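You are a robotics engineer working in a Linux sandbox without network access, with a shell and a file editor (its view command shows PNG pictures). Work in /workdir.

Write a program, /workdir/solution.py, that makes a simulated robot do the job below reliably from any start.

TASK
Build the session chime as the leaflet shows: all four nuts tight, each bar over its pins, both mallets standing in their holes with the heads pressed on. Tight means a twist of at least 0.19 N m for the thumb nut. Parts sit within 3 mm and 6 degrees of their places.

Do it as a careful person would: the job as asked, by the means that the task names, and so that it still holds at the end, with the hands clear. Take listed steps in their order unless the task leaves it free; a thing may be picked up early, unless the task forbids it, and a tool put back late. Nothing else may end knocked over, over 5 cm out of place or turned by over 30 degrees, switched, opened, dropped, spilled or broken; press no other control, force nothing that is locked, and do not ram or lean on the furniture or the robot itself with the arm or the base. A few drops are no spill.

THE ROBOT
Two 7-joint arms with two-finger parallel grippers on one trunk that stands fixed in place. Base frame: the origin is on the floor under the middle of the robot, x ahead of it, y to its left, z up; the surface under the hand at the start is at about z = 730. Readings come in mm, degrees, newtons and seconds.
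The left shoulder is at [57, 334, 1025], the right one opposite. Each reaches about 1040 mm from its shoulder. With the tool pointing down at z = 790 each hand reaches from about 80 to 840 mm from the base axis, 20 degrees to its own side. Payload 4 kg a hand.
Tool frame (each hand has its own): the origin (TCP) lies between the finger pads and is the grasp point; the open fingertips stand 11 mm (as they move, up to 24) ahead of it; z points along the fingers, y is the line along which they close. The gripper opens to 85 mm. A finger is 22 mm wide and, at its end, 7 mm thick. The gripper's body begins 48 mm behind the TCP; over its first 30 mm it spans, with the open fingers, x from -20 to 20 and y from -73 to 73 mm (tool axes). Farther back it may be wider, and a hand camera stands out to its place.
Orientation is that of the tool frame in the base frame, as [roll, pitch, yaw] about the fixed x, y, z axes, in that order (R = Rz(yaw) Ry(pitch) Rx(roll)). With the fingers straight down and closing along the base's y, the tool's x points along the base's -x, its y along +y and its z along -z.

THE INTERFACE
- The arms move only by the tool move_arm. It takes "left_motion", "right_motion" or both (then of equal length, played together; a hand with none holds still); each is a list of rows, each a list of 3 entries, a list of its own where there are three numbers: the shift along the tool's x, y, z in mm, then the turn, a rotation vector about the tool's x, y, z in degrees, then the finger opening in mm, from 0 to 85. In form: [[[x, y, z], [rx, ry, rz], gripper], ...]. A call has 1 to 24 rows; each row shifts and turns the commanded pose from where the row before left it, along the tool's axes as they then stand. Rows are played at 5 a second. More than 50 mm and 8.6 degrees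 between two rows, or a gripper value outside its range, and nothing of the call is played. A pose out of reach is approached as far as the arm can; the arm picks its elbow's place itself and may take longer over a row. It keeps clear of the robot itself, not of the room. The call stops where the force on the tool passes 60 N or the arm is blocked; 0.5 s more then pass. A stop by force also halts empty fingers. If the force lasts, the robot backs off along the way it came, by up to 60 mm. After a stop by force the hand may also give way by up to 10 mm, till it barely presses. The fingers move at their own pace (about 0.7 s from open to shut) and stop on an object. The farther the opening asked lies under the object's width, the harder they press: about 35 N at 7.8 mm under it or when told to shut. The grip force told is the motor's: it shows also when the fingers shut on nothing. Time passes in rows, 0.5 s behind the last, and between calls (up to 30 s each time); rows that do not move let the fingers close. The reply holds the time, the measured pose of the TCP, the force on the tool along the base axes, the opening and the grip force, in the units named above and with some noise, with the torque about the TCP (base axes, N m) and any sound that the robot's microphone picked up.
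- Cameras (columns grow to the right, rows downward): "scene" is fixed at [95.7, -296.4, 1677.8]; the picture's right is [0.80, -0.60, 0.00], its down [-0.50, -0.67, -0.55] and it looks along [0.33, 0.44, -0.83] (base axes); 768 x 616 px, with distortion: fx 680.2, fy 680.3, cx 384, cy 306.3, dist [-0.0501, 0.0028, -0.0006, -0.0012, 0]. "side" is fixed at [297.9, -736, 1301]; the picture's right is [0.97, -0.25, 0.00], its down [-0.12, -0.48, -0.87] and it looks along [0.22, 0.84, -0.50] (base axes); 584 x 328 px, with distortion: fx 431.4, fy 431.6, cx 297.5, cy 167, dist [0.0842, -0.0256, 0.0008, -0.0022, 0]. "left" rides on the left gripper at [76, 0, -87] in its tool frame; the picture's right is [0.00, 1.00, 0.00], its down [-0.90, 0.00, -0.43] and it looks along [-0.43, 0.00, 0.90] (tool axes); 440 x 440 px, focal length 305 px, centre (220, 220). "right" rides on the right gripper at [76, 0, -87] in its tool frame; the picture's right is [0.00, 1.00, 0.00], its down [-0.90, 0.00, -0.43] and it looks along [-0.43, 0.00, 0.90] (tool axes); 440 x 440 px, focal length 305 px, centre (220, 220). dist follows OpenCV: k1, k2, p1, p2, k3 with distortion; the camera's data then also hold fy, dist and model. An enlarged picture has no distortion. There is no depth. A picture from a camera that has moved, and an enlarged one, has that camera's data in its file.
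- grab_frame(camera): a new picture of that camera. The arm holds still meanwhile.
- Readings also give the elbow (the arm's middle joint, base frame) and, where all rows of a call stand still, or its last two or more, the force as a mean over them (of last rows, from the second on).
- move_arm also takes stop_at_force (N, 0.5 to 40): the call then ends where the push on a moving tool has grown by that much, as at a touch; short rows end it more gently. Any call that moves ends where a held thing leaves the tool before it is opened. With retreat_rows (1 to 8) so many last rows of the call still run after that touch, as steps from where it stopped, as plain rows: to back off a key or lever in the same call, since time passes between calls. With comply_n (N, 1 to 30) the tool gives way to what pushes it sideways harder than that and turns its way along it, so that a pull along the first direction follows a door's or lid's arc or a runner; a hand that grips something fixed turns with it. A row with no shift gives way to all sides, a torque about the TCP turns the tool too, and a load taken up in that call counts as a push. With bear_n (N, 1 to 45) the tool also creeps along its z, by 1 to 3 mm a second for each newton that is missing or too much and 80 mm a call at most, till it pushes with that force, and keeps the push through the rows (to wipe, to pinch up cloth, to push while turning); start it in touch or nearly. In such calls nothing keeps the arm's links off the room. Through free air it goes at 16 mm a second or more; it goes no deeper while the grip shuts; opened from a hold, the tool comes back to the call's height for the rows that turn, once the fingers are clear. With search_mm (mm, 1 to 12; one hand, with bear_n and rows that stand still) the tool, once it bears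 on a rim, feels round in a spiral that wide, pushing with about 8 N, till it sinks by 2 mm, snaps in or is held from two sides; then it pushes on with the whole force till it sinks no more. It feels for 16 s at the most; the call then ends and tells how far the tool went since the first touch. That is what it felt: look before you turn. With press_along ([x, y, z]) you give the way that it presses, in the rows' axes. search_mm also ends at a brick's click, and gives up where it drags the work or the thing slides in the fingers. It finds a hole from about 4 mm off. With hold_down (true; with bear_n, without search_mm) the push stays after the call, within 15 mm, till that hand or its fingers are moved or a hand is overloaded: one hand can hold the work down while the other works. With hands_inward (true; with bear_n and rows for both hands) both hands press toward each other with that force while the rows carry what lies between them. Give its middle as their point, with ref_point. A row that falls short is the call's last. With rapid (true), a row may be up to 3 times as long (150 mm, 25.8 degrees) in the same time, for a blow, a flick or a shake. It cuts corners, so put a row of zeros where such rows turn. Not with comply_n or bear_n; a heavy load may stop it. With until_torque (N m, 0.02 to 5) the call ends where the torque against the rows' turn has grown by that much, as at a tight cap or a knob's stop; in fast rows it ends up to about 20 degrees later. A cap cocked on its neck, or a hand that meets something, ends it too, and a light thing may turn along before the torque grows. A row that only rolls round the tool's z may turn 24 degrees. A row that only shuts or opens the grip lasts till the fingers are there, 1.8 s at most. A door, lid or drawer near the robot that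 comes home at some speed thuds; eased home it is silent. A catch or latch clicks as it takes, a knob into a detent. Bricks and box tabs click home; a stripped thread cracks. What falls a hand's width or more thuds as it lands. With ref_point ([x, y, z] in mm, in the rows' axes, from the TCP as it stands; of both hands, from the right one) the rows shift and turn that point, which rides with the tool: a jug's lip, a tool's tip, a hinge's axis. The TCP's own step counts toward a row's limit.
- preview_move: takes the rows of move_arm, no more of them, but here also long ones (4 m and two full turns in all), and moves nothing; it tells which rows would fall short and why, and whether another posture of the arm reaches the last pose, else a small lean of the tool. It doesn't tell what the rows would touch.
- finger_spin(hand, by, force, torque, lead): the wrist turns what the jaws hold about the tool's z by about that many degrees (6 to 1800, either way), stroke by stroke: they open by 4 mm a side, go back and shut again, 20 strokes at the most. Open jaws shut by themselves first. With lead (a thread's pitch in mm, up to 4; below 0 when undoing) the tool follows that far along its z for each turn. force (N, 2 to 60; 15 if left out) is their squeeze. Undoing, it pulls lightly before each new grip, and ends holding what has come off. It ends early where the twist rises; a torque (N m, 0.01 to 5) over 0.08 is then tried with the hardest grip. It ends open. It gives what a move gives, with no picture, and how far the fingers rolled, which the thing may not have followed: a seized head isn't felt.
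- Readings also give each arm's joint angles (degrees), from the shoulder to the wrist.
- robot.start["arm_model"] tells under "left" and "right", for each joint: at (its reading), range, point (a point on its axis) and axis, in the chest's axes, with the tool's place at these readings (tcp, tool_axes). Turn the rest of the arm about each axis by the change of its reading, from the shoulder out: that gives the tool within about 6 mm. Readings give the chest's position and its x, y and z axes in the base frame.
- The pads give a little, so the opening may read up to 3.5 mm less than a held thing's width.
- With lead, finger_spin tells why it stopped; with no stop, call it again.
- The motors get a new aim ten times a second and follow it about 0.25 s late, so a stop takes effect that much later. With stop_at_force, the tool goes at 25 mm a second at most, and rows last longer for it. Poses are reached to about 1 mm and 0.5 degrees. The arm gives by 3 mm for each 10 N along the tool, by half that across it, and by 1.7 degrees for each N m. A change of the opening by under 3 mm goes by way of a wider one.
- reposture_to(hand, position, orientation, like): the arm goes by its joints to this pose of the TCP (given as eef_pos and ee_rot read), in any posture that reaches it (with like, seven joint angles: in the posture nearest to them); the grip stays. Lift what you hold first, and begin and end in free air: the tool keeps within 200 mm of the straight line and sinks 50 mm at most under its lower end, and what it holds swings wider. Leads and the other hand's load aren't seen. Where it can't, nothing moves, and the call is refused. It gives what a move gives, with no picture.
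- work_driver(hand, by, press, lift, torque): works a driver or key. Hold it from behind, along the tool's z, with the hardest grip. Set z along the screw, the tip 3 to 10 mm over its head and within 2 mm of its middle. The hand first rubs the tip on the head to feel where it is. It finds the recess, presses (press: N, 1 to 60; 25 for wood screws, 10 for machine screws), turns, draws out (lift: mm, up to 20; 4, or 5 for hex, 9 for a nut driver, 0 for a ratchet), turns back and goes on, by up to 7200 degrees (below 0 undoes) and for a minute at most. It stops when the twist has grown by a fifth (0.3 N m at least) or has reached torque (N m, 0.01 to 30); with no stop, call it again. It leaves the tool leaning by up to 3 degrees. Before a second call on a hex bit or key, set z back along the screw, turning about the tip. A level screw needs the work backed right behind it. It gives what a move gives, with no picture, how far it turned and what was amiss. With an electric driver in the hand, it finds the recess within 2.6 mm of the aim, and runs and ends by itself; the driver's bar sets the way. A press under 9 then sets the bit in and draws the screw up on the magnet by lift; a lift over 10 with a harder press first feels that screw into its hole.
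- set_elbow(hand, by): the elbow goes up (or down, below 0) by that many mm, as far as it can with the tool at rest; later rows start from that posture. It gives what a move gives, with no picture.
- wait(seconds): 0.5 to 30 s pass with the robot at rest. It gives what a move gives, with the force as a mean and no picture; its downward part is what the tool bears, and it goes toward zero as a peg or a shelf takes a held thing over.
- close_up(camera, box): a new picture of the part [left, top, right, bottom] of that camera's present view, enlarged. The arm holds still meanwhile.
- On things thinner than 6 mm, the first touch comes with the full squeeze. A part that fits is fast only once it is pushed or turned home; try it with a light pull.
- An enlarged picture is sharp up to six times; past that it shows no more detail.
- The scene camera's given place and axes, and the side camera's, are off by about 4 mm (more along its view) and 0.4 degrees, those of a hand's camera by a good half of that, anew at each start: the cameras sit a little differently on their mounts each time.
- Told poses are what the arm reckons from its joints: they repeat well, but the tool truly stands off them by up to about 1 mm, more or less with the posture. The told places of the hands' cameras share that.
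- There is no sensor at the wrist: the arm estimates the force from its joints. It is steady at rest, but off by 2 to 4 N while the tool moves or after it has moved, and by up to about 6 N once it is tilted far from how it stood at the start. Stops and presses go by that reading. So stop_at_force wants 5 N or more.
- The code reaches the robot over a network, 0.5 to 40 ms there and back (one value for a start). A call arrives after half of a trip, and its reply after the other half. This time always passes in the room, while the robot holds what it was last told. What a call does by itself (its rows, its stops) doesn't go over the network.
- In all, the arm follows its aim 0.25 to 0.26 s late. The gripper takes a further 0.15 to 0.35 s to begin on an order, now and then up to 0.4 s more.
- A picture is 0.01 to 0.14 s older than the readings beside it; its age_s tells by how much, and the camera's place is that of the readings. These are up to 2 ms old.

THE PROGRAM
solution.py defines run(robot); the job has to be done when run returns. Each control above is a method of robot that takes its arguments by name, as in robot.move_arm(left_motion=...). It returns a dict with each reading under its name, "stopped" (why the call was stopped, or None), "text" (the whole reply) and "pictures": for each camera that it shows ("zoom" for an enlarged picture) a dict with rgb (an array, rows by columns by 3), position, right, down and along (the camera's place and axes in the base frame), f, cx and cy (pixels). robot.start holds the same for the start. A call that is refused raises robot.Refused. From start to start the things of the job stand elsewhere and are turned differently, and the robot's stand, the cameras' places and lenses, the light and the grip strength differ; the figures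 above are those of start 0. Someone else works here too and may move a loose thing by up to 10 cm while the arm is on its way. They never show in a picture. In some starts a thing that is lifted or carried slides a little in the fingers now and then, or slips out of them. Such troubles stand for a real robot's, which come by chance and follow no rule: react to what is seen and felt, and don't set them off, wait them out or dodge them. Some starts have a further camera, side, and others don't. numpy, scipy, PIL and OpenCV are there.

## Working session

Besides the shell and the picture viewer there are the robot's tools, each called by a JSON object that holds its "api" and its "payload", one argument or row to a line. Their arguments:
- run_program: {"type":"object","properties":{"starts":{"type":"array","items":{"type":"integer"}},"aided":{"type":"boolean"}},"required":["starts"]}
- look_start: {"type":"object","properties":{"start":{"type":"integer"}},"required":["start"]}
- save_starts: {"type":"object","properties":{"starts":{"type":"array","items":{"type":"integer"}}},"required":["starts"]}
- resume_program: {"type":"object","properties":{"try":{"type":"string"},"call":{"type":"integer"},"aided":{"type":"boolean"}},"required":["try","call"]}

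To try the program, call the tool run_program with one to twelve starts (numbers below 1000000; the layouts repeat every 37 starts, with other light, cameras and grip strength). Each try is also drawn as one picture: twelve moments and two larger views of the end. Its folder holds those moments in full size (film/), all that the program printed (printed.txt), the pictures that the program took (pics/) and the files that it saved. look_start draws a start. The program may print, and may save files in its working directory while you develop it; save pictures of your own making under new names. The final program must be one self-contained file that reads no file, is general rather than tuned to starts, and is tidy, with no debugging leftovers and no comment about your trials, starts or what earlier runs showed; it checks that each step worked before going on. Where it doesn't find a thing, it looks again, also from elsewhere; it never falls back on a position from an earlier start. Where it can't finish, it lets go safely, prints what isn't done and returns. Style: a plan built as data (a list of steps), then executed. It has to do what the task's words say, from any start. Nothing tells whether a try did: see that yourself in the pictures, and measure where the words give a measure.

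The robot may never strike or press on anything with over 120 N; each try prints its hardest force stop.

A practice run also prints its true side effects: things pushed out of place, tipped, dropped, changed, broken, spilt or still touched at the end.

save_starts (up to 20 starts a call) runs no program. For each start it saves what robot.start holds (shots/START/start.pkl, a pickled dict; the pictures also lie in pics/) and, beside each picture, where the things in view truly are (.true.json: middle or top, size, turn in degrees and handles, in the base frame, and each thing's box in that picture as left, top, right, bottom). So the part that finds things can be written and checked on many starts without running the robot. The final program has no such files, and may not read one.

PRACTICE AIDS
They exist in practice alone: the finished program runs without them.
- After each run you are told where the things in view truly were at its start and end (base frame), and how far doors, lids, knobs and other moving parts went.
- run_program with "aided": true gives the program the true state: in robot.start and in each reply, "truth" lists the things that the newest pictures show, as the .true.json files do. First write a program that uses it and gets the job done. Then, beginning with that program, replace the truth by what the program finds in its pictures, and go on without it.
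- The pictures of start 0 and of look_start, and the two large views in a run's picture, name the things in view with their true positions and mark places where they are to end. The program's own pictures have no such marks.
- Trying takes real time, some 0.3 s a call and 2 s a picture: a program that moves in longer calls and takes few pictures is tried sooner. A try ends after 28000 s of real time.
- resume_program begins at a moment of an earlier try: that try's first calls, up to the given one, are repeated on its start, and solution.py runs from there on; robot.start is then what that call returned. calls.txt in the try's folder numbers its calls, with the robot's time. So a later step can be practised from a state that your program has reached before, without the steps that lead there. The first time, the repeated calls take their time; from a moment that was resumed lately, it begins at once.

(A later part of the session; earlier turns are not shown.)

View /workdir/runs/032_start30/film.png

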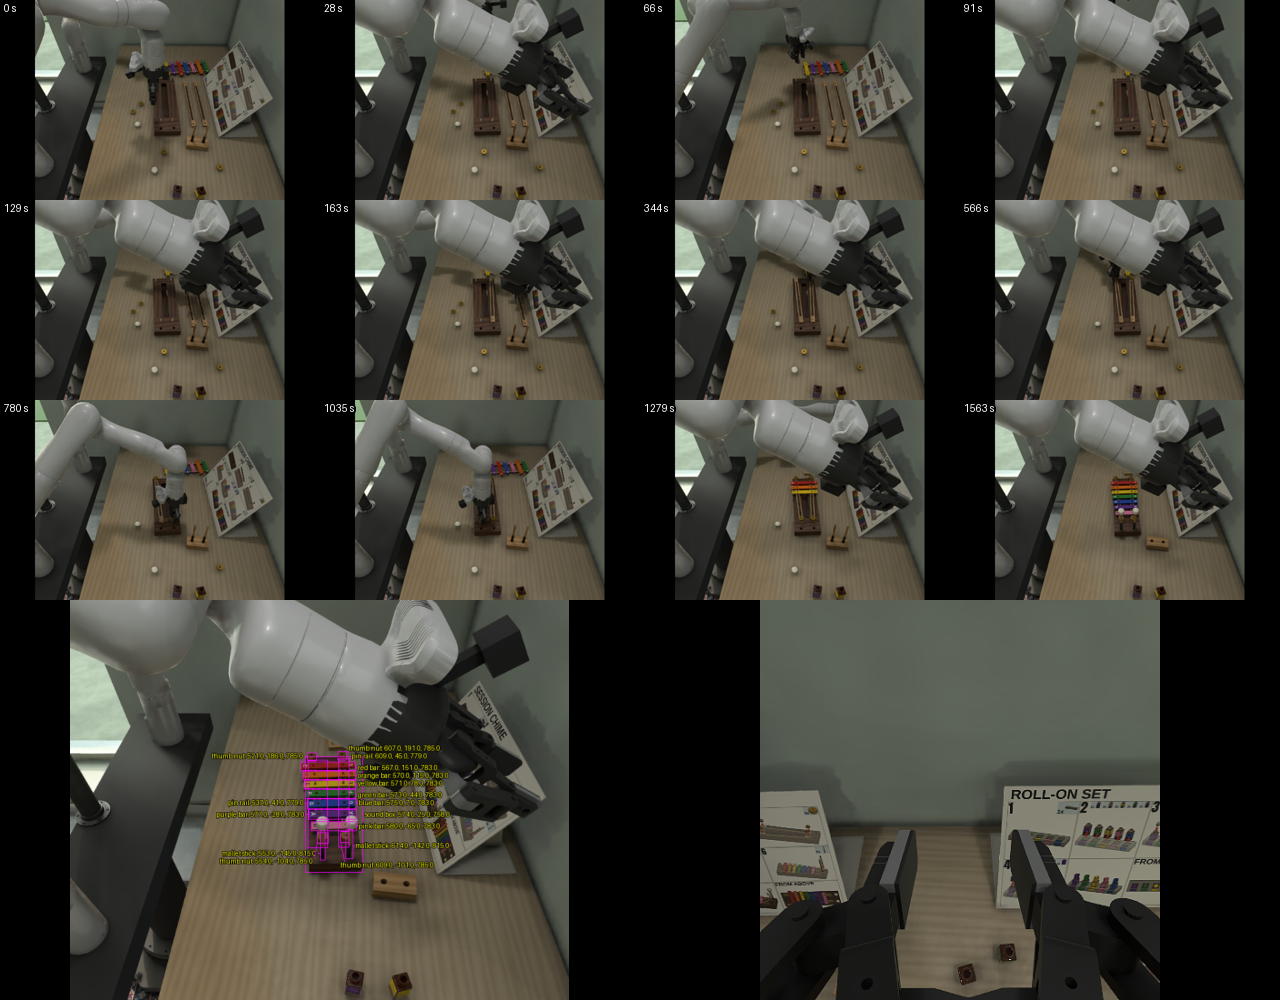

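```bash
cd /workdir; python3 - <<'E'
from PIL import Image
import glob, numpy as np
tiles=[]
for s in (30,31,32,33,34,35,36,59):
    f=sorted(glob.glob(f'runs/032_start{s}/film/*.png'))[-1]
    im=Image.open(f).convert('RGB'); 
    a=np.asarray(im).astype(int)
    # find saturated blue / green pixels
    m=(a[...,2]-a[...,0]>45)&(a[...,2]-a[...,1]>25)
    ys,xs=np.nonzero(m)
    cx,cy=(np.median(xs),np.median(ys)) if len(xs) else (im.width/2,im.height/2)
    print(s,im.size,cx,cy)
    tiles.append(im.crop((int(cx-110),int(cy-110),int(cx+110),int(cy+130))).resize((440,480),Image.LANCZOS))
M=Image.new('RGB',(1760,960))
for i,t in enumerate(tiles): M.paste(t,(i%4*440,i//4*480))
M.save('v/m032.png')
E
ls runs/032_start30/pics | tail -8
```

```text
30 (640, 400) 330.0 203.0
31 (640, 400) 279.5 173.0
32 (640, 400) 320.0 173.0
33 (640, 400) 313.0 206.0
34 (640, 400) 335.0 187.0
35 (640, 400) 336.0 185.0
36 (640, 400) 390.0 193.0
59 (640, 400) 264.0 199.0
522_zoom.json
522_zoom.png
529_zoom.json
529_zoom.png
534_left.json
534_left.png
536_left.json
536_left.png
```

View /workdir/v/m032.png

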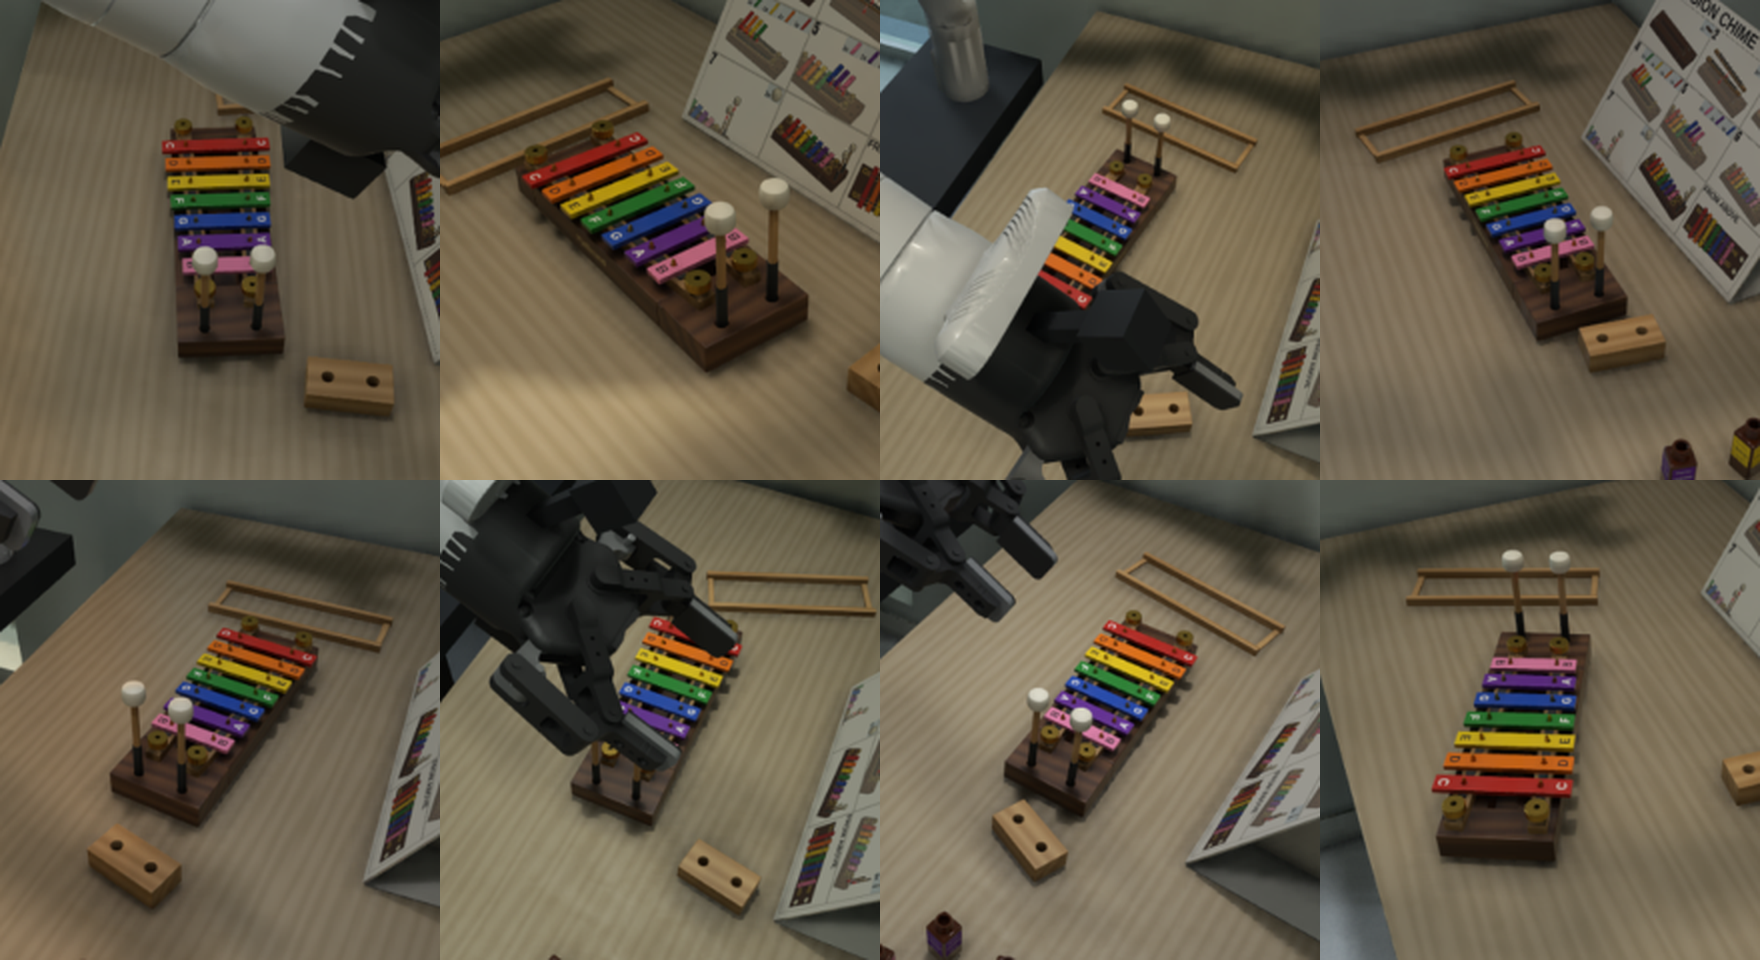

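```bash
cd /workdir; ls runs/032_start35/pics/*.png | tail -5; python3 - <<'E'
from PIL import Image
import glob
fs=sorted(glob.glob('runs/032_start35/pics/*.png'))[-4:]
M=Image.new('RGB',(1760,440))
for i,f in enumerate(fs): M.paste(Image.open(f).convert('RGB').resize((440,440)),(i*440,0))
M.save('v/m35.png')
E
grep -n "finger_spin" runs/032_start35/calls.txt | head -20 | cut -c1-260; sed -n 680,820p src/f_job.py
```

```text
runs/032_start35/pics/482_zoom.png
runs/032_start35/pics/484_zoom.png
runs/032_start35/pics/494_zoom.png
runs/032_start35/pics/496_right.png
runs/032_start35/pics/498_right.png
112:112 285.3 s finger_spin
113:113 344.8 s finger_spin
114:114 413.2 s finger_spin
160:160 553.7 s finger_spin
161:161 613.7 s finger_spin
162:162 682.5 s finger_spin
187:187 785.0 s finger_spin
188:188 845.4 s finger_spin
189:189 903.4 s finger_spin
211:211 994.9 s finger_spin
212:212 1054.5 s finger_spin
213:213 1112.9 s finger_spin
        top = frame((0, 0, STICK_LENGTH - HOLE_DEPTH))
        pose, share = fit([view], turned(stick_edges, top), foot, (2, 2, 0, 2, 2, 0), 0.8, (1, 1, 0.25, 1.2, 1.2, 0),
                          np.vstack([hidden, self.box.solid]))
        log("stick %.2f" % share, show(inv(foot) @ pose), "top", show(inv(foot @ top) @ pose @ top)[0])
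        if share < STICK.sure:
            raise BoxMoved("the stick is not where it was")
        return frame(apply(pose @ top, (0, 0, -TENON)) + HEAD_HEIGHT * UP, self.box.pose[:3, :3])

    def place(self, step):
        load, kind = self.load, step.kind
        arm = load.arm
        goal = self.goal_for(load, step)[0]
        turn = inv(self.box.pose @ step.seat) @ goal
        self.travel(arm, shifted(goal @ inv(load.held), step.hover * UP))
        while load.probes:
            place = apply(goal, corners((-20, 20), (-20, 20), (-kind.height - (45 if kind is HEAD else 0),)))
            view = self.measure_load([place])
            goal = self.seat_now(step, view) @ turn
            if self.goal_for(load, step)[0] is None:
                raise Trouble("the part has slid too far in the fingers")
            along, across, yaw = load.probes.pop(0)
            tool = goal @ flat(along, across, 0, yaw) @ inv(load.held)
            arm.settle(shifted(tool, (step.entry + 3) * UP), apply(load.held, kind.mouths))
            if self.insert(step, tool):
                break
            arm.go(shifted(arm.aim, (tool[2, 3] + step.hover - arm.aim[2, 3]) * UP), step=8)
        else:
            load.probes = PROBES[:]
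            raise Trouble("the part does not go onto its seat")
        if kind is NUT:
            self.tight[step.title] = self.tighten(arm)
        home = kind is not HEAD or self.press(arm, 14) or self.press(arm, 18)
        self.fitted[step.title] = kind, inv(self.box.pose) @ goal if kind is HEAD else step.seat
        self.let_go()
        if not home:
            self.press_on_top(arm, goal)

    def insert(self, step, tool):
        """Lowers the part till it rests; True if it went in."""
        arm, kind = self.load.arm, step.kind
        rest = {NUT: step.entry - 2, HEAD: step.entry - 6}.get(kind, 0.0)
        arm.sounds, self.box_fresh = "", False
        arm.feel((tool[2, 3] + rest - 5 - arm.aim[2, 3]) * UP, step=1.2 if kind in (NUT, HEAD) else 2.0)
        if not self.load.in_hand():
            raise Trouble("the part slipped out")
        left = arm.position[2] - tool[2, 3] - rest
        log("INSERT left %.1f" % left, (arm.position - tool[:3, 3])[:2].round(2))
        return left < (1.5 if kind is NUT else 3.0)

    def press(self, arm, force, depth=8.0):
        """Pushes a head down its stick; True if it has snapped on. The arm itself gives way as well."""
        distance = depth + 0.7 * force
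        arm.feel(-distance * UP, force, step=distance / 20)
        log("PRESS", force, arm.sounds)
        return "snap" in arm.sounds

    def press_on_top(self, arm, head):
        """Pushes the head home with the tips of the shut fingers."""
        R = arm.aim[:3, :3]
        arm.go(frame(head[:3, 3] + 14 * UP - lowest_tip(R), R), opening=0, step=10)
        self.press(arm, 28, 16)
        arm.go(backed(arm.aim, LOOK_OVER), opening=45)

    def tighten(self, arm):
        """Runs the nut down; True if the twist shows it tight. One that binds early is taken off again."""
        rolled, stops = 0.0, 0
        for _ in range(14):
            # Weak fingers slip on a nut that is down, so the torque asked for sinks as they roll on.
            left = NUT_TURN - rolled
            torque = float(np.interp(left, (-750, -250), (LEAST_TORQUE, NUT_TORQUE)))
            arm.call("finger_spin", by=min(max(left + 300, 200), 900), force=20 if left > 700 else 60, torque=torque,
                     lead=NUT_PITCH)
            rolled, stops = rolled + abs(arm.reply["fingers rolled"]), stops + bool(arm.stopped)
            log("SPIN", rolled, round(torque, 3), arm.stopped)
            if arm.stopped and rolled > 0.85 * NUT_TURN:
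                return True
            if stops == 3:
                self.take_off(arm)
                raise Trouble("the nut binds on its stud")
        return False

    def take_off(self, arm):
        for _ in range(3):
            arm.call("finger_spin", by=-900, force=30, lead=-NUT_PITCH)
            if self.load.in_hand():
                break
        arm.grip(0)
        arm.feel(12 * UP, 6)

    # Checking

    def seated(self, title, views):
        """Whether the pictures show the step's part in its place."""
        kind, seat = self.fitted[title]
        goal = self.box.pose @ seat
        pose, share = fit(views, kind.edges, goal, (3, 3, 3 if kind.round else 0, 0, 0, 0), 1.0,
                          (2, 2, 2, 1.5, 1.5, 0 if kind.round else 1), self.solids())
        off = (inv(goal) @ pose)[:3, 3]
        log("PLACED", title, len(views), "%.2f" % share, show(inv(goal) @ pose))
        in_place = np.hypot(*off[:2]) < (4 if kind is HEAD else 3) and off[2] < (6 if kind is STICK else 3)
        return share > kind.sure and in_place

    def inspect(self, step):
        """Checks that the part sits in its place, from more sides if the first look leaves a doubt."""
        goal = self.box.pose @ step.seat
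        points = apply(goal, step.kind.corners)
        arm = min(self.arms, key=lambda arm: np.linalg.norm(arm.position - goal[:3, 3]))
        view = arm.look(points, 10)
        dump(view, "placed", (step.kind.name, goal))
        if self.seated(step.title, [view]):
            return
        self.find_box_again(arm)
        if not self.seated(step.title, self.look_round(arm, goal[:3, 3], 190, (-90, 0, 90), points)):
            del self.fitted[step.title]
            self.missing.append((step.kind, goal[:3, 3]))
            raise Trouble("the part does not sit in its place")

    def review(self, plan):
        """The steps of those bars that a last look over the chime does not show on their pins."""
        views = []
        with contextlib.suppress(Trouble):
            views = self.find_box_again(self.nearest_arm(self.box.middle))
        return [step for step in plan if step.kind in BARS and not self.seated(step.title, views)]


def run(robot):
    robot = Counted(robot)
    builder = Builder(robot)
    if builder.get_ready():
        plan = make_plan(builder.box.pose)
        undone = builder.work_through(plan) or builder.work_through(builder.review(plan))
        undone += [f"{title} may not be tight" for title, tight in builder.tight.items() if not tight]
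        note("Not done: " + ", ".join(undone) if undone else "The chime is built.")
    else:
        note("Not done: the whole chime, as its box was not found.")
    builder.withdraw()
    finish(builder)
```

View /workdir/v/m35.png

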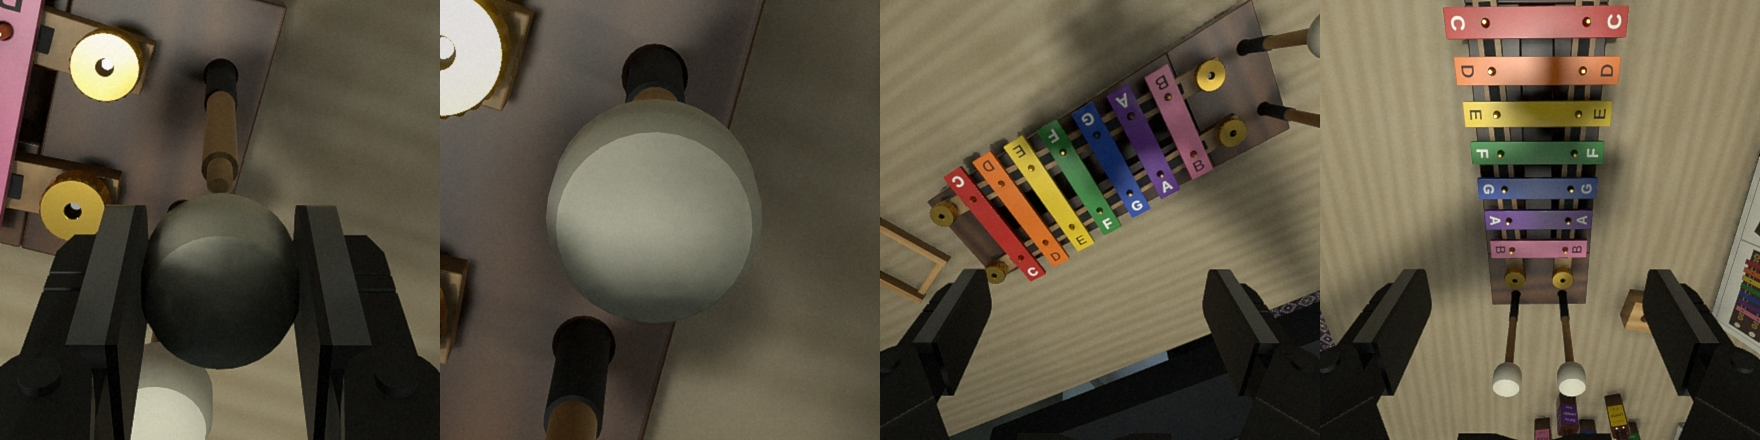

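{"api": "run_program", "payload": {
  "starts": [63,117,4321,52017,778,90210,31340,246810],
  "aided": false
}}

```text
start 63: the program ran to its end; ended at 2150 s after 585 calls; force stops 0; side effects: none; picture: runs/033_start63/film.png
truly, at the start (base frame, mm): sound box middle [546.0, -73.0, 758.0], turned -88.0 degrees; pin rail middle [646.0, -141.0, 743.0], turned -88.0 degrees; pin rail middle [735.0, -104.0, 743.0], turned -94.0 degrees; red bar middle [621.0, 217.0, 747.0], turned 11.0 degrees; orange bar middle [745.0, 240.0, 747.0], turned 11.0 degrees; yellow bar middle [538.0, 201.0, 747.0], turned 11.0 degrees; green bar middle [786.0, 248.0, 747.0], turned 11.0 degrees; blue bar middle [662.0, 224.0, 747.0], turned 11.0 degrees; purple bar middle [579.0, 209.0, 747.0], turned 11.0 degrees; pink bar middle [391.0, 100.0, 733.0], turned -23.0 degrees; mallet stick middle [574.0, -365.0, 809.0], turned 93.0 degrees; mallet stick middle [624.0, -363.0, 809.0], turned 93.0 degrees; thumb nut middle [414.0, -94.0, 737.0], turned -31.0 degrees; thumb nut middle [730.0, -307.0, 737.0], turned 175.0 degrees; thumb nut middle [494.0, -357.0, 737.0], turned -177.0 degrees; thumb nut middle [362.0, -384.0, 737.0], turned -105.0 degrees
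truly, at the end (base frame, mm): sound box middle [546.0, -73.0, 758.0], turned -88.0 degrees; pin rail middle [510.0, -55.0, 779.0], turned -85.0 degrees; pin rail middle [581.0, -53.0, 779.0], turned -91.0 degrees; red bar middle [541.0, 53.0, 783.0], turned 92.0 degrees; orange bar middle [542.0, 17.0, 783.0], turned -88.0 degrees; yellow bar middle [543.0, -19.0, 783.0], turned -88.0 degrees; green bar middle [546.0, -54.0, 783.0], turned 92.0 degrees; blue bar middle [547.0, -90.0, 783.0], turned -88.0 degrees; purple bar middle [549.0, -126.0, 783.0], turned -88.0 degrees; pink bar middle [550.0, -163.0, 783.0], turned -88.0 degrees; mallet stick middle [581.0, -240.0, 815.0], turned -172.0 degrees; mallet stick middle [521.0, -243.0, 815.0], turned -172.0 degrees; thumb nut middle [583.0, 93.0, 785.0], turned -28.0 degrees; thumb nut middle [578.0, -199.0, 785.0], turned -146.0 degrees; thumb nut middle [496.0, 89.0, 785.0], turned -57.0 degrees; thumb nut middle [522.0, -201.0, 785.0], turned -111.0 degrees
red bar: the part slipped out
red bar: the left arm was stopped (stopped in row 1 (left hand): the held thing left the tool; the commanded pose is now the measured one)
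orange bar: the left arm was stopped (stopped in row 12 (left hand): the held thing left the tool; the commanded pose is now the measured one)
pink bar: the right arm was stopped (stopped in row 7 (right hand): the held thing left the tool; the commanded pose is now the measured one)
pink bar: the pink bar had to be pulled into reach
pink bar: the part slipped out
pink bar: the left arm was stopped (stopped in row 1 (left hand): the held thing left the tool; the commanded pose is now the measured one)
The chime is built.

start 117: the program ran to its end; ended at 1562 s after 474 calls; force stops 0; side effects: none; picture: runs/033_start117/film.png
truly, at the start (base frame, mm): sound box middle [558.0, 78.0, 758.0], turned -91.0 degrees; pin rail middle [693.0, 75.0, 743.0], turned -91.0 degrees; pin rail middle [738.0, 102.0, 743.0], turned 90.0 degrees; red bar middle [577.0, 375.0, 747.0], turned -4.0 degrees; orange bar middle [703.0, 366.0, 747.0], turned -4.0 degrees; yellow bar middle [494.0, 381.0, 747.0], turned -4.0 degrees; green bar middle [745.0, 363.0, 747.0], turned -4.0 degrees; blue bar middle [619.0, 372.0, 747.0], turned -4.0 degrees; purple bar middle [536.0, 378.0, 747.0], turned -4.0 degrees; pink bar middle [367.0, 99.0, 733.0], turned 72.0 degrees; mallet stick middle [628.0, -157.0, 809.0], turned 93.0 degrees; mallet stick middle [678.0, -155.0, 809.0], turned 93.0 degrees; thumb nut middle [583.0, -226.0, 737.0], turned 94.0 degrees; thumb nut middle [373.0, -17.0, 737.0], turned 30.0 degrees; thumb nut middle [441.0, -16.0, 737.0], turned -109.0 degrees; thumb nut middle [429.0, -96.0, 737.0], turned -93.0 degrees
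truly, at the end (base frame, mm): sound box middle [559.0, 77.0, 758.0], turned -90.0 degrees; pin rail middle [595.0, 95.0, 779.0], turned -94.0 degrees; pin rail middle [524.0, 95.0, 779.0], turned 93.0 degrees; red bar middle [561.0, 203.0, 783.0], turned -91.0 degrees; orange bar middle [561.0, 168.0, 783.0], turned -90.0 degrees; yellow bar middle [561.0, 132.0, 783.0], turned -90.0 degrees; green bar middle [559.0, 96.0, 783.0], turned -90.0 degrees; blue bar middle [560.0, 60.0, 783.0], turned -90.0 degrees; purple bar middle [560.0, 23.0, 783.0], turned -91.0 degrees; pink bar middle [559.0, -13.0, 783.0], turned 90.0 degrees; mallet stick middle [528.0, -92.0, 815.0], turned 75.0 degrees; mallet stick middle [588.0, -92.0, 815.0], turned 61.0 degrees; thumb nut middle [586.0, -51.0, 785.0], turned -28.0 degrees; thumb nut middle [604.0, 241.0, 785.0], turned -4.0 degrees; thumb nut middle [517.0, 242.0, 785.0], turned -130.0 degrees; thumb nut middle [530.0, -50.0, 785.0], turned -56.0 degrees
thumb nut 4: the nut is not where it was
The chime is built.

start 4321: the program ran to its end; ended at 1542 s after 477 calls; force stops 0; side effects: none; picture: runs/033_start4321/film.png
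truly, at the start (base frame, mm): sound box middle [645.0, 75.0, 758.0], turned -92.0 degrees; pin rail middle [766.0, 78.0, 743.0], turned -94.0 degrees; pin rail middle [825.0, 87.0, 743.0], turned -91.0 degrees; red bar middle [653.0, 379.0, 747.0], turned -7.0 degrees; orange bar middle [778.0, 364.0, 747.0], turned -7.0 degrees; yellow bar middle [570.0, 389.0, 747.0], turned -7.0 degrees; green bar middle [820.0, 359.0, 747.0], turned -7.0 degrees; blue bar middle [695.0, 374.0, 747.0], turned -7.0 degrees; purple bar middle [612.0, 384.0, 747.0], turned -7.0 degrees; pink bar middle [737.0, 369.0, 747.0], turned -7.0 degrees; mallet stick middle [701.0, -162.0, 809.0], turned 90.0 degrees; mallet stick middle [751.0, -162.0, 809.0], turned 90.0 degrees; thumb nut middle [379.0, -82.0, 737.0], turned 51.0 degrees; thumb nut middle [911.0, -331.0, 737.0], turned 70.0 degrees; thumb nut middle [613.0, -199.0, 737.0], turned -169.0 degrees; thumb nut middle [739.0, -250.0, 737.0], turned 27.0 degrees
truly, at the end (base frame, mm): sound box middle [645.0, 76.0, 758.0], turned -92.0 degrees; pin rail middle [682.0, 94.0, 779.0], turned -95.0 degrees; pin rail middle [610.0, 95.0, 779.0], turned -89.0 degrees; red bar middle [650.0, 203.0, 783.0], turned -92.0 degrees; orange bar middle [649.0, 167.0, 783.0], turned -92.0 degrees; yellow bar middle [648.0, 130.0, 783.0], turned -92.0 degrees; green bar middle [647.0, 95.0, 783.0], turned 89.0 degrees; blue bar middle [645.0, 59.0, 783.0], turned -92.0 degrees; purple bar middle [644.0, 22.0, 783.0], turned -92.0 degrees; pink bar middle [643.0, -14.0, 783.0], turned -92.0 degrees; mallet stick middle [608.0, -92.0, 815.0], turned 148.0 degrees; mallet stick middle [669.0, -94.0, 815.0], turned 104.0 degrees; thumb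 nut middle [607.0, 242.0, 785.0], turned 32.0 degrees; thumb nut middle [668.0, -52.0, 785.0], turned 103.0 degrees; thumb nut middle [694.0, 238.0, 785.0], turned -160.0 degrees; thumb nut middle [612.0, -50.0, 785.0], turned 56.0 degrees
The chime is built.

start 52017: the program ran to its end; ended at 1340 s after 391 calls; force stops 0; side effects: bottle blue was pushed out of place; bottle purple was pushed out of place; bottle yellow was pushed out of place; picture: runs/033_start52017/film.png
truly, at the start (base frame, mm): sound box middle [440.0, 74.0, 758.0], turned 81.0 degrees; pin rail middle [624.0, 123.0, 743.0], turned -91.0 degrees; pin rail middle [705.0, 170.0, 743.0], turned 101.0 degrees; red bar middle [445.0, 401.0, 747.0], turned -10.0 degrees; orange bar middle [569.0, 379.0, 747.0], turned -10.0 degrees; yellow bar middle [362.0, 416.0, 747.0], turned -10.0 degrees; green bar middle [610.0, 371.0, 747.0], turned -10.0 degrees; blue bar middle [486.0, 394.0, 747.0], turned -10.0 degrees; purple bar middle [403.0, 408.0, 747.0], turned -10.0 degrees; pink bar middle [870.0, 363.0, 733.0], turned -179.0 degrees; mallet stick middle [624.0, -187.0, 809.0], turned 117.0 degrees; mallet stick middle [668.0, -164.0, 809.0], turned 117.0 degrees; thumb nut middle [464.0, -241.0, 737.0], turned 94.0 degrees; thumb nut middle [627.0, -86.0, 737.0], turned -130.0 degrees; thumb nut middle [747.0, -154.0, 737.0], turned -155.0 degrees; thumb nut middle [509.0, -319.0, 737.0], turned 166.0 degrees
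truly, at the end (base frame, mm): sound box middle [456.0, -295.0, 758.0], turned -22.0 degrees; pin rail middle [452.0, -256.0, 779.0], turned 155.0 degrees; pin rail middle [425.0, -322.0, 779.0], turned -18.0 degrees; red bar middle [445.0, 401.0, 747.0], turned -10.0 degrees; orange bar middle [569.0, 379.0, 747.0], turned -10.0 degrees; yellow bar middle [362.0, 416.0, 747.0], turned -10.0 degrees; green bar middle [610.0, 371.0, 747.0], turned -10.0 degrees; blue bar middle [486.0, 394.0, 747.0], turned -10.0 degrees; purple bar middle [403.0, 408.0, 747.0], turned -10.0 degrees; pink bar middle [870.0, 363.0, 733.0], turned -179.0 degrees; mallet stick middle [563.0, -441.0, 810.0], turned 71.0 degrees; mallet stick middle [609.0, -456.0, 809.0], turned 84.0 degrees; thumb nut middle [564.0, -368.0, 785.0], turned -37.0 degrees; thumb nut middle [585.0, -316.0, 785.0], turned 88.0 degrees; thumb nut middle [748.0, -154.0, 737.0], turned -150.0 degrees; thumb nut middle [319.0, -194.0, 788.0], turned -123.0 degrees
thumb nut 3: the nut binds on its stud
thumb nut 3: the right arm was stopped (stopped in row 10 (right hand): the held thing left the tool; the commanded pose is now the measured one)
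thumb nut 3: the right arm fell short
thumb nut 3: the right arm fell short
thumb nut 3: the right arm fell short
thumb nut 3: the right arm was stopped (stopped in row 4 (right hand): the held thing left the tool; the commanded pose is now the measured one)
thumb nut 3: a nut was not found
thumb nut 3: the box is not where it was
thumb nut 3: the box is not where it was
thumb nut 3: the box is not where it was
thumb nut 3: the box is not where it was
thumb nut 3: the box is not where it was
thumb nut 3: the box is not where it was
thumb nut 3: the box is not where it was
thumb nut 3: the box is not where it was
thumb nut 3: the box is not where it was
Not done: thumb nut 3, thumb nut 4, red bar, orange bar, yellow bar, green bar, blue bar, purple bar, pink bar, mallet stick 1, mallet stick 2, mallet head 1, mallet head 2

start 778: the program ran to its end; ended at 1824 s after 590 calls; force stops 0; side effects: none; picture: runs/033_start778/film.png
truly, at the start (base frame, mm): sound box middle [471.0, 42.0, 758.0], turned 95.0 degrees; pin rail middle [618.0, 106.0, 743.0], turned -74.0 degrees; pin rail middle [730.0, 101.0, 743.0], turned -88.0 degrees; red bar middle [586.0, 354.0, 747.0], turned -2.0 degrees; orange bar middle [712.0, 350.0, 747.0], turned -2.0 degrees; yellow bar middle [502.0, 357.0, 747.0], turned -2.0 degrees; green bar middle [754.0, 349.0, 747.0], turned -2.0 degrees; blue bar middle [628.0, 353.0, 747.0], turned -2.0 degrees; purple bar middle [544.0, 355.0, 747.0], turned -2.0 degrees; pink bar middle [345.0, 303.0, 733.0], turned 172.0 degrees; mallet stick middle [641.0, -168.0, 809.0], turned 85.0 degrees; mallet stick middle [691.0, -172.0, 809.0], turned 85.0 degrees; thumb nut middle [566.0, -239.0, 737.0], turned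 -169.0 degrees; thumb nut middle [781.0, -271.0, 737.0], turned -111.0 degrees; thumb nut middle [484.0, -344.0, 737.0], turned 159.0 degrees; thumb nut middle [402.0, -230.0, 737.0], turned 135.0 degrees
truly, at the end (base frame, mm): sound box middle [470.0, 42.0, 758.0], turned 95.0 degrees; pin rail middle [436.0, 21.0, 779.0], turned -88.0 degrees; pin rail middle [507.0, 27.0, 779.0], turned -82.0 degrees; red bar middle [482.0, -84.0, 783.0], turned -85.0 degrees; orange bar middle [479.0, -48.0, 783.0], turned -85.0 degrees; yellow bar middle [476.0, -12.0, 783.0], turned 95.0 degrees; green bar middle [472.0, 24.0, 783.0], turned 95.0 degrees; blue bar middle [469.0, 59.0, 783.0], turned 95.0 degrees; purple bar middle [465.0, 96.0, 783.0], turned 95.0 degrees; pink bar middle [462.0, 131.0, 783.0], turned -85.0 degrees; mallet stick middle [485.0, 213.0, 815.0], turned 120.0 degrees; mallet stick middle [425.0, 207.0, 815.0], turned 130.0 degrees; thumb nut middle [431.0, 166.0, 785.0], turned -107.0 degrees; thumb nut middle [442.0, -125.0, 785.0], turned -57.0 degrees; thumb nut middle [528.0, -118.0, 785.0], turned 128.0 degrees; thumb nut middle [486.0, 171.0, 785.0], turned 130.0 degrees
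yellow bar: the left arm was stopped (stopped in row 7 (left hand): the held thing left the tool; the commanded pose is now the measured one)
mallet stick 2: cannot tell how the part lies in the hand
mallet stick 2: the part does not go onto its seat
mallet stick 2: the part does not go onto its seat
The chime is built.

start 90210: the program ran to its end; ended at 1519 s after 457 calls; force stops 0; side effects: none; picture: runs/033_start90210/film.png
truly, at the start (base frame, mm): sound box middle [470.0, 9.0, 758.0], turned 172.0 degrees; pin rail middle [714.0, -53.0, 743.0], turned -85.0 degrees; pin rail middle [770.0, -29.0, 743.0], turned -89.0 degrees; red bar middle [696.0, 252.0, 747.0], turned 6.0 degrees; orange bar middle [821.0, 265.0, 747.0], turned 6.0 degrees; yellow bar middle [612.0, 243.0, 747.0], turned 6.0 degrees; green bar middle [863.0, 269.0, 747.0], turned 6.0 degrees; blue bar middle [737.0, 256.0, 747.0], turned 6.0 degrees; purple bar middle [654.0, 247.0, 747.0], turned 6.0 degrees; pink bar middle [486.0, 168.0, 733.0], turned -148.0 degrees; mallet stick middle [645.0, -316.0, 809.0], turned 86.0 degrees; mallet stick middle [695.0, -319.0, 809.0], turned 86.0 degrees; thumb nut middle [548.0, -151.0, 737.0], turned 153.0 degrees; thumb nut middle [430.0, -204.0, 737.0], turned 144.0 degrees; thumb nut middle [486.0, -269.0, 737.0], turned -38.0 degrees; thumb nut middle [590.0, -199.0, 737.0], turned -4.0 degrees
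truly, at the end (base frame, mm): sound box middle [470.0, 10.0, 758.0], turned 172.0 degrees; pin rail middle [484.0, -27.0, 779.0], turned 169.0 degrees; pin rail middle [494.0, 44.0, 779.0], turned 175.0 degrees; red bar middle [596.0, -6.0, 783.0], turned -8.0 degrees; orange bar middle [561.0, -2.0, 783.0], turned -8.0 degrees; yellow bar middle [526.0, 4.0, 783.0], turned -8.0 degrees; green bar middle [490.0, 7.0, 783.0], turned -8.0 degrees; blue bar middle [455.0, 14.0, 783.0], turned -8.0 degrees; purple bar middle [418.0, 19.0, 783.0], turned -8.0 degrees; pink bar middle [382.0, 22.0, 783.0], turned 172.0 degrees; mallet stick middle [307.0, 63.0, 815.0], turned 107.0 degrees; mallet stick middle [299.0, 3.0, 815.0], turned 84.0 degrees; thumb nut middle [639.0, 31.0, 785.0], turned -168.0 degrees; thumb nut middle [348.0, 55.0, 785.0], turned -159.0 degrees; thumb nut middle [340.0, 0.0, 785.0], turned -60.0 degrees; thumb nut middle [627.0, -55.0, 785.0], turned -65.0 degrees
orange bar: the box is not where it was
The chime is built.

start 31340: the program ran to its end; ended at 1512 s after 462 calls; force stops 0; side effects: none; picture: runs/033_start31340/film.png
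truly, at the start (base frame, mm): sound box middle [471.0, 42.0, 758.0], turned 95.0 degrees; pin rail middle [618.0, 106.0, 743.0], turned -74.0 degrees; pin rail middle [730.0, 101.0, 743.0], turned -88.0 degrees; red bar middle [586.0, 354.0, 747.0], turned -2.0 degrees; orange bar middle [712.0, 350.0, 747.0], turned -2.0 degrees; yellow bar middle [502.0, 357.0, 747.0], turned -2.0 degrees; green bar middle [754.0, 349.0, 747.0], turned -2.0 degrees; blue bar middle [628.0, 353.0, 747.0], turned -2.0 degrees; purple bar middle [544.0, 355.0, 747.0], turned -2.0 degrees; pink bar middle [345.0, 303.0, 733.0], turned 172.0 degrees; mallet stick middle [641.0, -168.0, 809.0], turned 85.0 degrees; mallet stick middle [691.0, -172.0, 809.0], turned 85.0 degrees; thumb nut middle [566.0, -239.0, 737.0], turned -169.0 degrees; thumb nut middle [781.0, -271.0, 737.0], turned -111.0 degrees; thumb nut middle [484.0, -344.0, 737.0], turned 159.0 degrees; thumb nut middle [402.0, -230.0, 737.0], turned 135.0 degrees
truly, at the end (base frame, mm): sound box middle [470.0, 41.0, 758.0], turned 95.0 degrees; pin rail middle [436.0, 19.0, 779.0], turned -88.0 degrees; pin rail middle [507.0, 25.0, 779.0], turned -82.0 degrees; red bar middle [481.0, -86.0, 783.0], turned -85.0 degrees; orange bar middle [478.0, -51.0, 783.0], turned -85.0 degrees; yellow bar middle [476.0, -14.0, 783.0], turned -85.0 degrees; green bar middle [471.0, 21.0, 783.0], turned -85.0 degrees; blue bar middle [469.0, 57.0, 783.0], turned -85.0 degrees; purple bar middle [465.0, 93.0, 783.0], turned -85.0 degrees; pink bar middle [462.0, 129.0, 783.0], turned 95.0 degrees; mallet stick middle [486.0, 211.0, 815.0], turned 139.0 degrees; mallet stick middle [426.0, 206.0, 815.0], turned 121.0 degrees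; thumb nut middle [432.0, 165.0, 785.0], turned -147.0 degrees; thumb nut middle [441.0, -127.0, 785.0], turned -61.0 degrees; thumb nut middle [528.0, -119.0, 785.0], turned -158.0 degrees; thumb nut middle [487.0, 170.0, 785.0], turned 158.0 degrees
orange bar: the box is not where it was
The chime is built.

start 246810: the program ran to its end; ended at 1505 s after 449 calls; force stops 0; side effects: none; picture: runs/033_start246810/film.png
truly, at the start (base frame, mm): sound box middle [565.0, 23.0, 758.0], turned -89.0 degrees; pin rail middle [664.0, 41.0, 743.0], turned -91.0 degrees; pin rail middle [730.0, 50.0, 743.0], turned -84.0 degrees; red bar middle [480.0, 350.0, 747.0], turned 18.0 degrees; orange bar middle [600.0, 388.0, 747.0], turned 18.0 degrees; yellow bar middle [400.0, 324.0, 747.0], turned 18.0 degrees; green bar middle [640.0, 401.0, 747.0], turned 18.0 degrees; blue bar middle [520.0, 362.0, 747.0], turned 18.0 degrees; purple bar middle [440.0, 337.0, 747.0], turned 18.0 degrees; pink bar middle [795.0, 267.0, 733.0], turned -72.0 degrees; mallet stick middle [655.0, -248.0, 809.0], turned 73.0 degrees; mallet stick middle [702.0, -263.0, 809.0], turned 73.0 degrees; thumb nut middle [743.0, -340.0, 737.0], turned -131.0 degrees; thumb nut middle [358.0, -143.0, 737.0], turned -127.0 degrees; thumb nut middle [706.0, -174.0, 737.0], turned -140.0 degrees; thumb nut middle [442.0, -311.0, 737.0], turned -92.0 degrees
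truly, at the end (base frame, mm): sound box middle [566.0, 23.0, 758.0], turned -89.0 degrees; pin rail middle [601.0, 42.0, 779.0], turned -92.0 degrees; pin rail middle [530.0, 41.0, 779.0], turned -86.0 degrees; red bar middle [563.0, 150.0, 783.0], turned 91.0 degrees; orange bar middle [565.0, 114.0, 783.0], turned 91.0 degrees; yellow bar middle [565.0, 78.0, 783.0], turned 91.0 degrees; green bar middle [565.0, 42.0, 783.0], turned 92.0 degrees; blue bar middle [566.0, 6.0, 783.0], turned 91.0 degrees; purple bar middle [567.0, -30.0, 783.0], turned 91.0 degrees; pink bar middle [567.0, -66.0, 783.0], turned -89.0 degrees; mallet stick middle [599.0, -145.0, 815.0], turned 63.0 degrees; mallet stick middle [539.0, -146.0, 815.0], turned 127.0 degrees; thumb nut middle [540.0, -105.0, 785.0], turned -124.0 degrees; thumb nut middle [606.0, 188.0, 785.0], turned -58.0 degrees; thumb nut middle [519.0, 186.0, 785.0], turned -80.0 degrees; thumb nut middle [596.0, -104.0, 785.0], turned -74.0 degrees
mallet head 1: the head is not where it was
The chime is built.
```

```bash
cd /workdir; cmp solution.py final_v11.py && echo same; cat runs/033_start52017/calls.txt | sed -n 175,240p | cut -c1-200; ls runs/033_start52017/film; ls runs/033_start52017/pics/*.png | sed -n 60,100p | xargs -n1 basename | tr '\n' ' '
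```

```text
same
175 683.4 s move_arm
176 746.7 s finger_spin
177 805.6 s finger_spin
178 807.6 s finger_spin
179 809.6 s finger_spin
180 811.6 s finger_spin
181 813.6 s finger_spin
182 815.6 s finger_spin
183 816.4 s move_arm
184 818.3 s move_arm
185 820.2 s move_arm
186 822.1 s move_arm
187 822.1 s grab_frame
188 826.6 s move_arm
189 826.6 s grab_frame
190 831.2 s move_arm
191 831.2 s grab_frame
192 846.6 s move_arm
193 849.3 s move_arm
194 849.3 s close_up
195 853.9 s move_arm
196 853.9 s close_up
197 858.4 s move_arm
198 858.4 s close_up
199 866.0 s move_arm
200 866.0 s close_up
201 867.6 s move_arm
202 867.6 s close_up
203 868.8 s move_arm
204 871.3 s move_arm
205 871.3 s close_up
206 873.1 s move_arm
207 874.4 s move_arm
208 875.7 s move_arm
209 875.7 s close_up
210 878.9 s move_arm
211 880.5 s move_arm
212 881.9 s move_arm
213 883.2 s move_arm
214 884.9 s move_arm
215 886.8 s move_arm
216 888.5 s move_arm
217 889.8 s move_arm
218 891.1 s move_arm
219 892.8 s move_arm
220 894.4 s move_arm
221 896.1 s move_arm
222 897.4 s move_arm
223 898.5 s set_elbow
224 899.9 s move_arm
225 901.6 s move_arm
226 903.0 s move_arm
227 904.7 s move_arm
228 906.1 s move_arm
229 907.3 s set_elbow
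230 909.4 s move_arm
231 911.1 s move_arm
232 911.1 s grab_frame
233 915.7 s move_arm
234 915.7 s grab_frame
235 920.2 s move_arm
236 920.2 s grab_frame
237 937.9 s move_arm
238 941.6 s move_arm
239 941.7 s close_up
240 946.2 s move_arm
00_0s.png
01_29s.png
02_70s.png
03_93s.png
04_121s.png
05_164s.png
06_218s.png
07_428s.png
08_647s.png
09_849s.png
10_1116s.png
11_1340s.png
243_zoom.png 247_zoom.png 271_right.png 273_right.png 275_right.png 279_zoom.png 281_zoom.png 283_zoom.png 287_zoom.png 289_zoom.png 292_zoom.png 295_zoom.png 301_zoom.png 308_zoom.png 314_left.png 316_left.png 318_left.png 320_left.png 325_right.png 327_right.png 329_right.png 331_right.png 335_zoom.png 337_zoom.png 340_zoom.png 344_zoom.png 346_zoom.png 349_zoom.png 352_zoom.png 354_zoom.png 357_zoom.png 361_zoom.png 365_zoom.png 368_right.png 370_right.png 372_zoom.png 375_right.png 377_right.png 380_zoom.png 383_right.png 386_right.png 
```

View /workdir/runs/033_start52017/film.png

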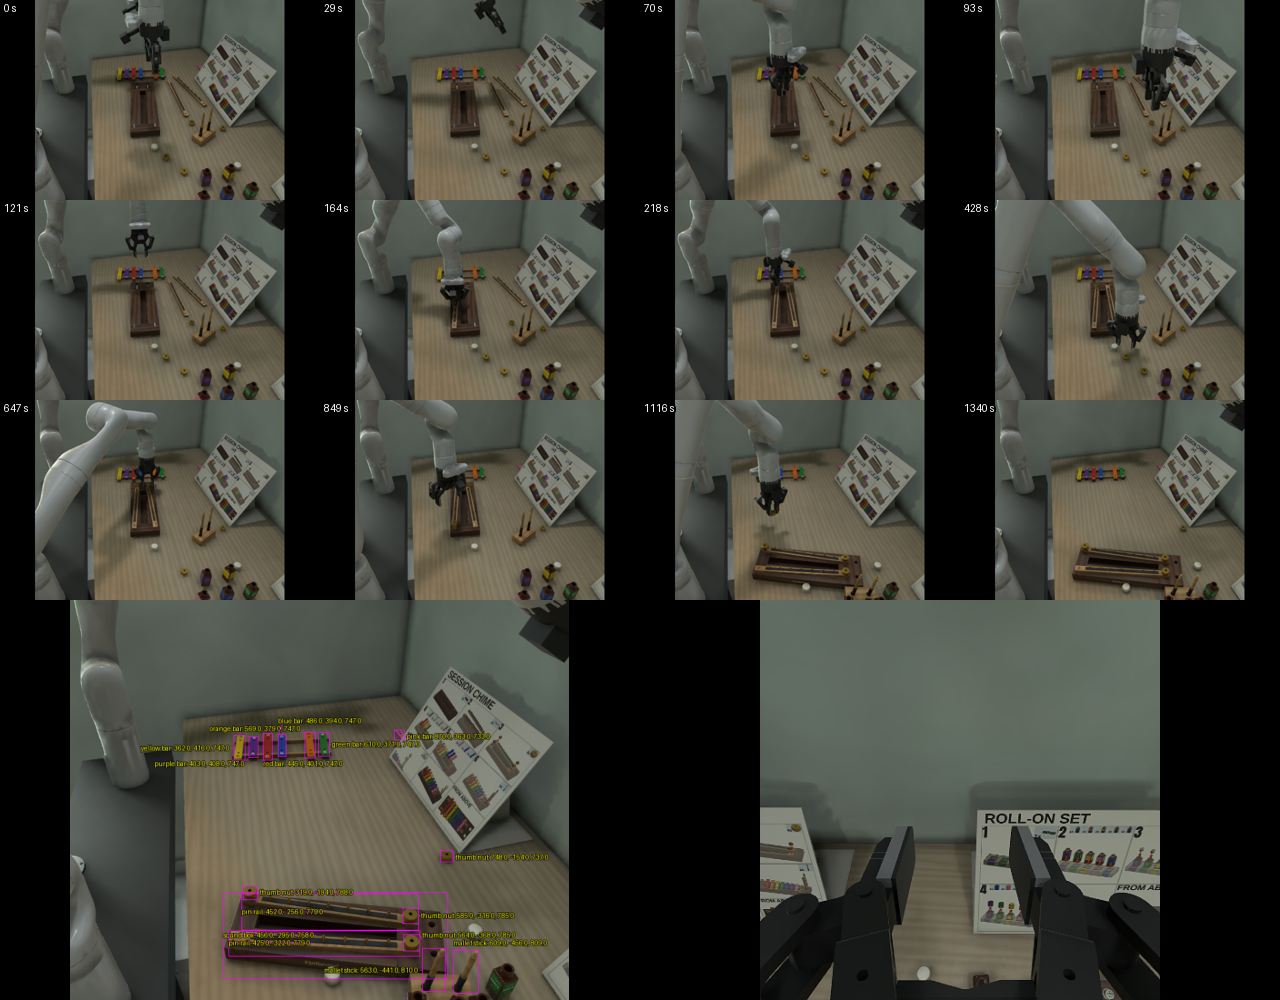

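```bash
cd /workdir; python3 - <<'E'
from PIL import Image
import glob
M=Image.new('RGB',(1760,880))
for i,s in enumerate((63,117,4321,778,90210,31340,246810)):
    f=sorted(glob.glob(f'runs/033_start{s}/film/*.png'))[-1]
    M.paste(Image.open(f).convert('RGB').crop((140,20,500,380)).resize((440,440),Image.LANCZOS),(i%4*440,i//4*440))
fs=sorted(glob.glob('runs/033_start52017/pics/*.png'))
f=[f for f in fs if int(f.split('/')[-1][:3])>205][0]; print(f)
M.paste(Image.open(f).convert('RGB').resize((440,440)),(1320,440))
M.save('v/m033.png')
E
cat > solution.py <<'E'
def run(robot):
    def tell(tag, r):
        print(tag, "|", r.get("stopped"), "|", r.get("fingers rolled"), r["right_eef_pos"], r["right_ee_rot"], r["right_ft_force"], r["right_moment"], r["right_grip_width"], r["right_joint angles"])
    print(robot.start["text"][:600])
    tell("start", robot.start)
    robot.close_up(camera="right", box=[120, 200, 320, 400])
    tell("on", robot.finger_spin(hand="right", by=200, force=60, torque=0.27, lead=1.0))
    r = robot.finger_spin(hand="right", by=-360, force=60, torque=0.6, lead=-1.0)
    tell("undo", r); print(r["text"][:400])
    tell("on", robot.finger_spin(hand="right", by=900, force=60, torque=0.27, lead=1.0))
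    robot.close_up(camera="right", box=[120, 200, 320, 400])
E
grep -n "def call" -A28 src/a_core.py; grep -n "def let_go" -A14 src/f_job.py
```

```text
runs/033_start52017/pics/224_right.png
373:    def call(self, control, **arguments):
374-        self.send(control, hand=self.name, **arguments)
375-        self.aim = self.pose.copy()
376-        trace(self, control)
377-
378-    def raise_elbow(self):
379-        top = self.posture(self.pose).elbow
380-        swung_out = self.side * self.elbow[1] > max(self.side * top[1] + 15, ELBOW_ROOM - 35)
381-        if swung_out or np.linalg.norm(top - self.elbow) > 70:
382-            self.call("set_elbow", by=float(top[2] - self.elbow[2] + 10))
383-
384-    def reposture(self, pose):
385-        """Goes to the pose by the joints, into the posture with the elbow up and the wrist unwound."""
386-        angles = Rotation.from_matrix(pose[:3, :3]).as_euler("xyz", degrees=True)
387-        self.call("reposture_to", position=(pose[:3, 3] + self.bias).tolist(), orientation=angles.tolist(),
388-                  like=[0, 20, 0, 80, 0, 80, 0])
389-
390-    def unwind(self):
391-        """Brings an arm that has got into an awkward posture back to the usual one."""
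392-        _, shoulder, swivel, _, forearm, wrist, _ = self.joints
393-        if min(shoulder, wrist) < 0 or max(abs(swivel), abs(forearm)) > 110:
394-            R = self.aim[:3, :3]
395-            for nearer in (frame((*self.position[:2], 1080), R), frame(self.ready[:3, 3], R), self.ready):
396-                self.play(self.path(self.aim, nearer))
397-                with contextlib.suppress(Trouble):
398-                    self.reposture(self.ready)
399-                    return
400-
401-    def camera(self, pose=None):
604:    def let_go(self):
605-        arm, kind = self.load.arm, self.load.kind
606-        self.load = None
607-        arm.grip(kind.release)
608-        if kind is not kind.base:
609-            # The upper finger tips the part over as the hand draws off level.
610-            arm.go(shifted(arm.aim, -18 * unit(arm.aim[:3, 2] * (1, 1, 0))), step=3)
611-        arm.go(backed(arm.aim, kind.depth + 8), step=8)
612-        arm.go(backed(arm.aim, LOOK_OVER - 8), opening=45)
613-
614-    def put_back(self):
615-        load = self.load
616-        if load and load.in_hand():
617-            over = shifted(load.origin @ inv(load.held), LIFT * UP)
618-            self.travel(load.arm, over)
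```

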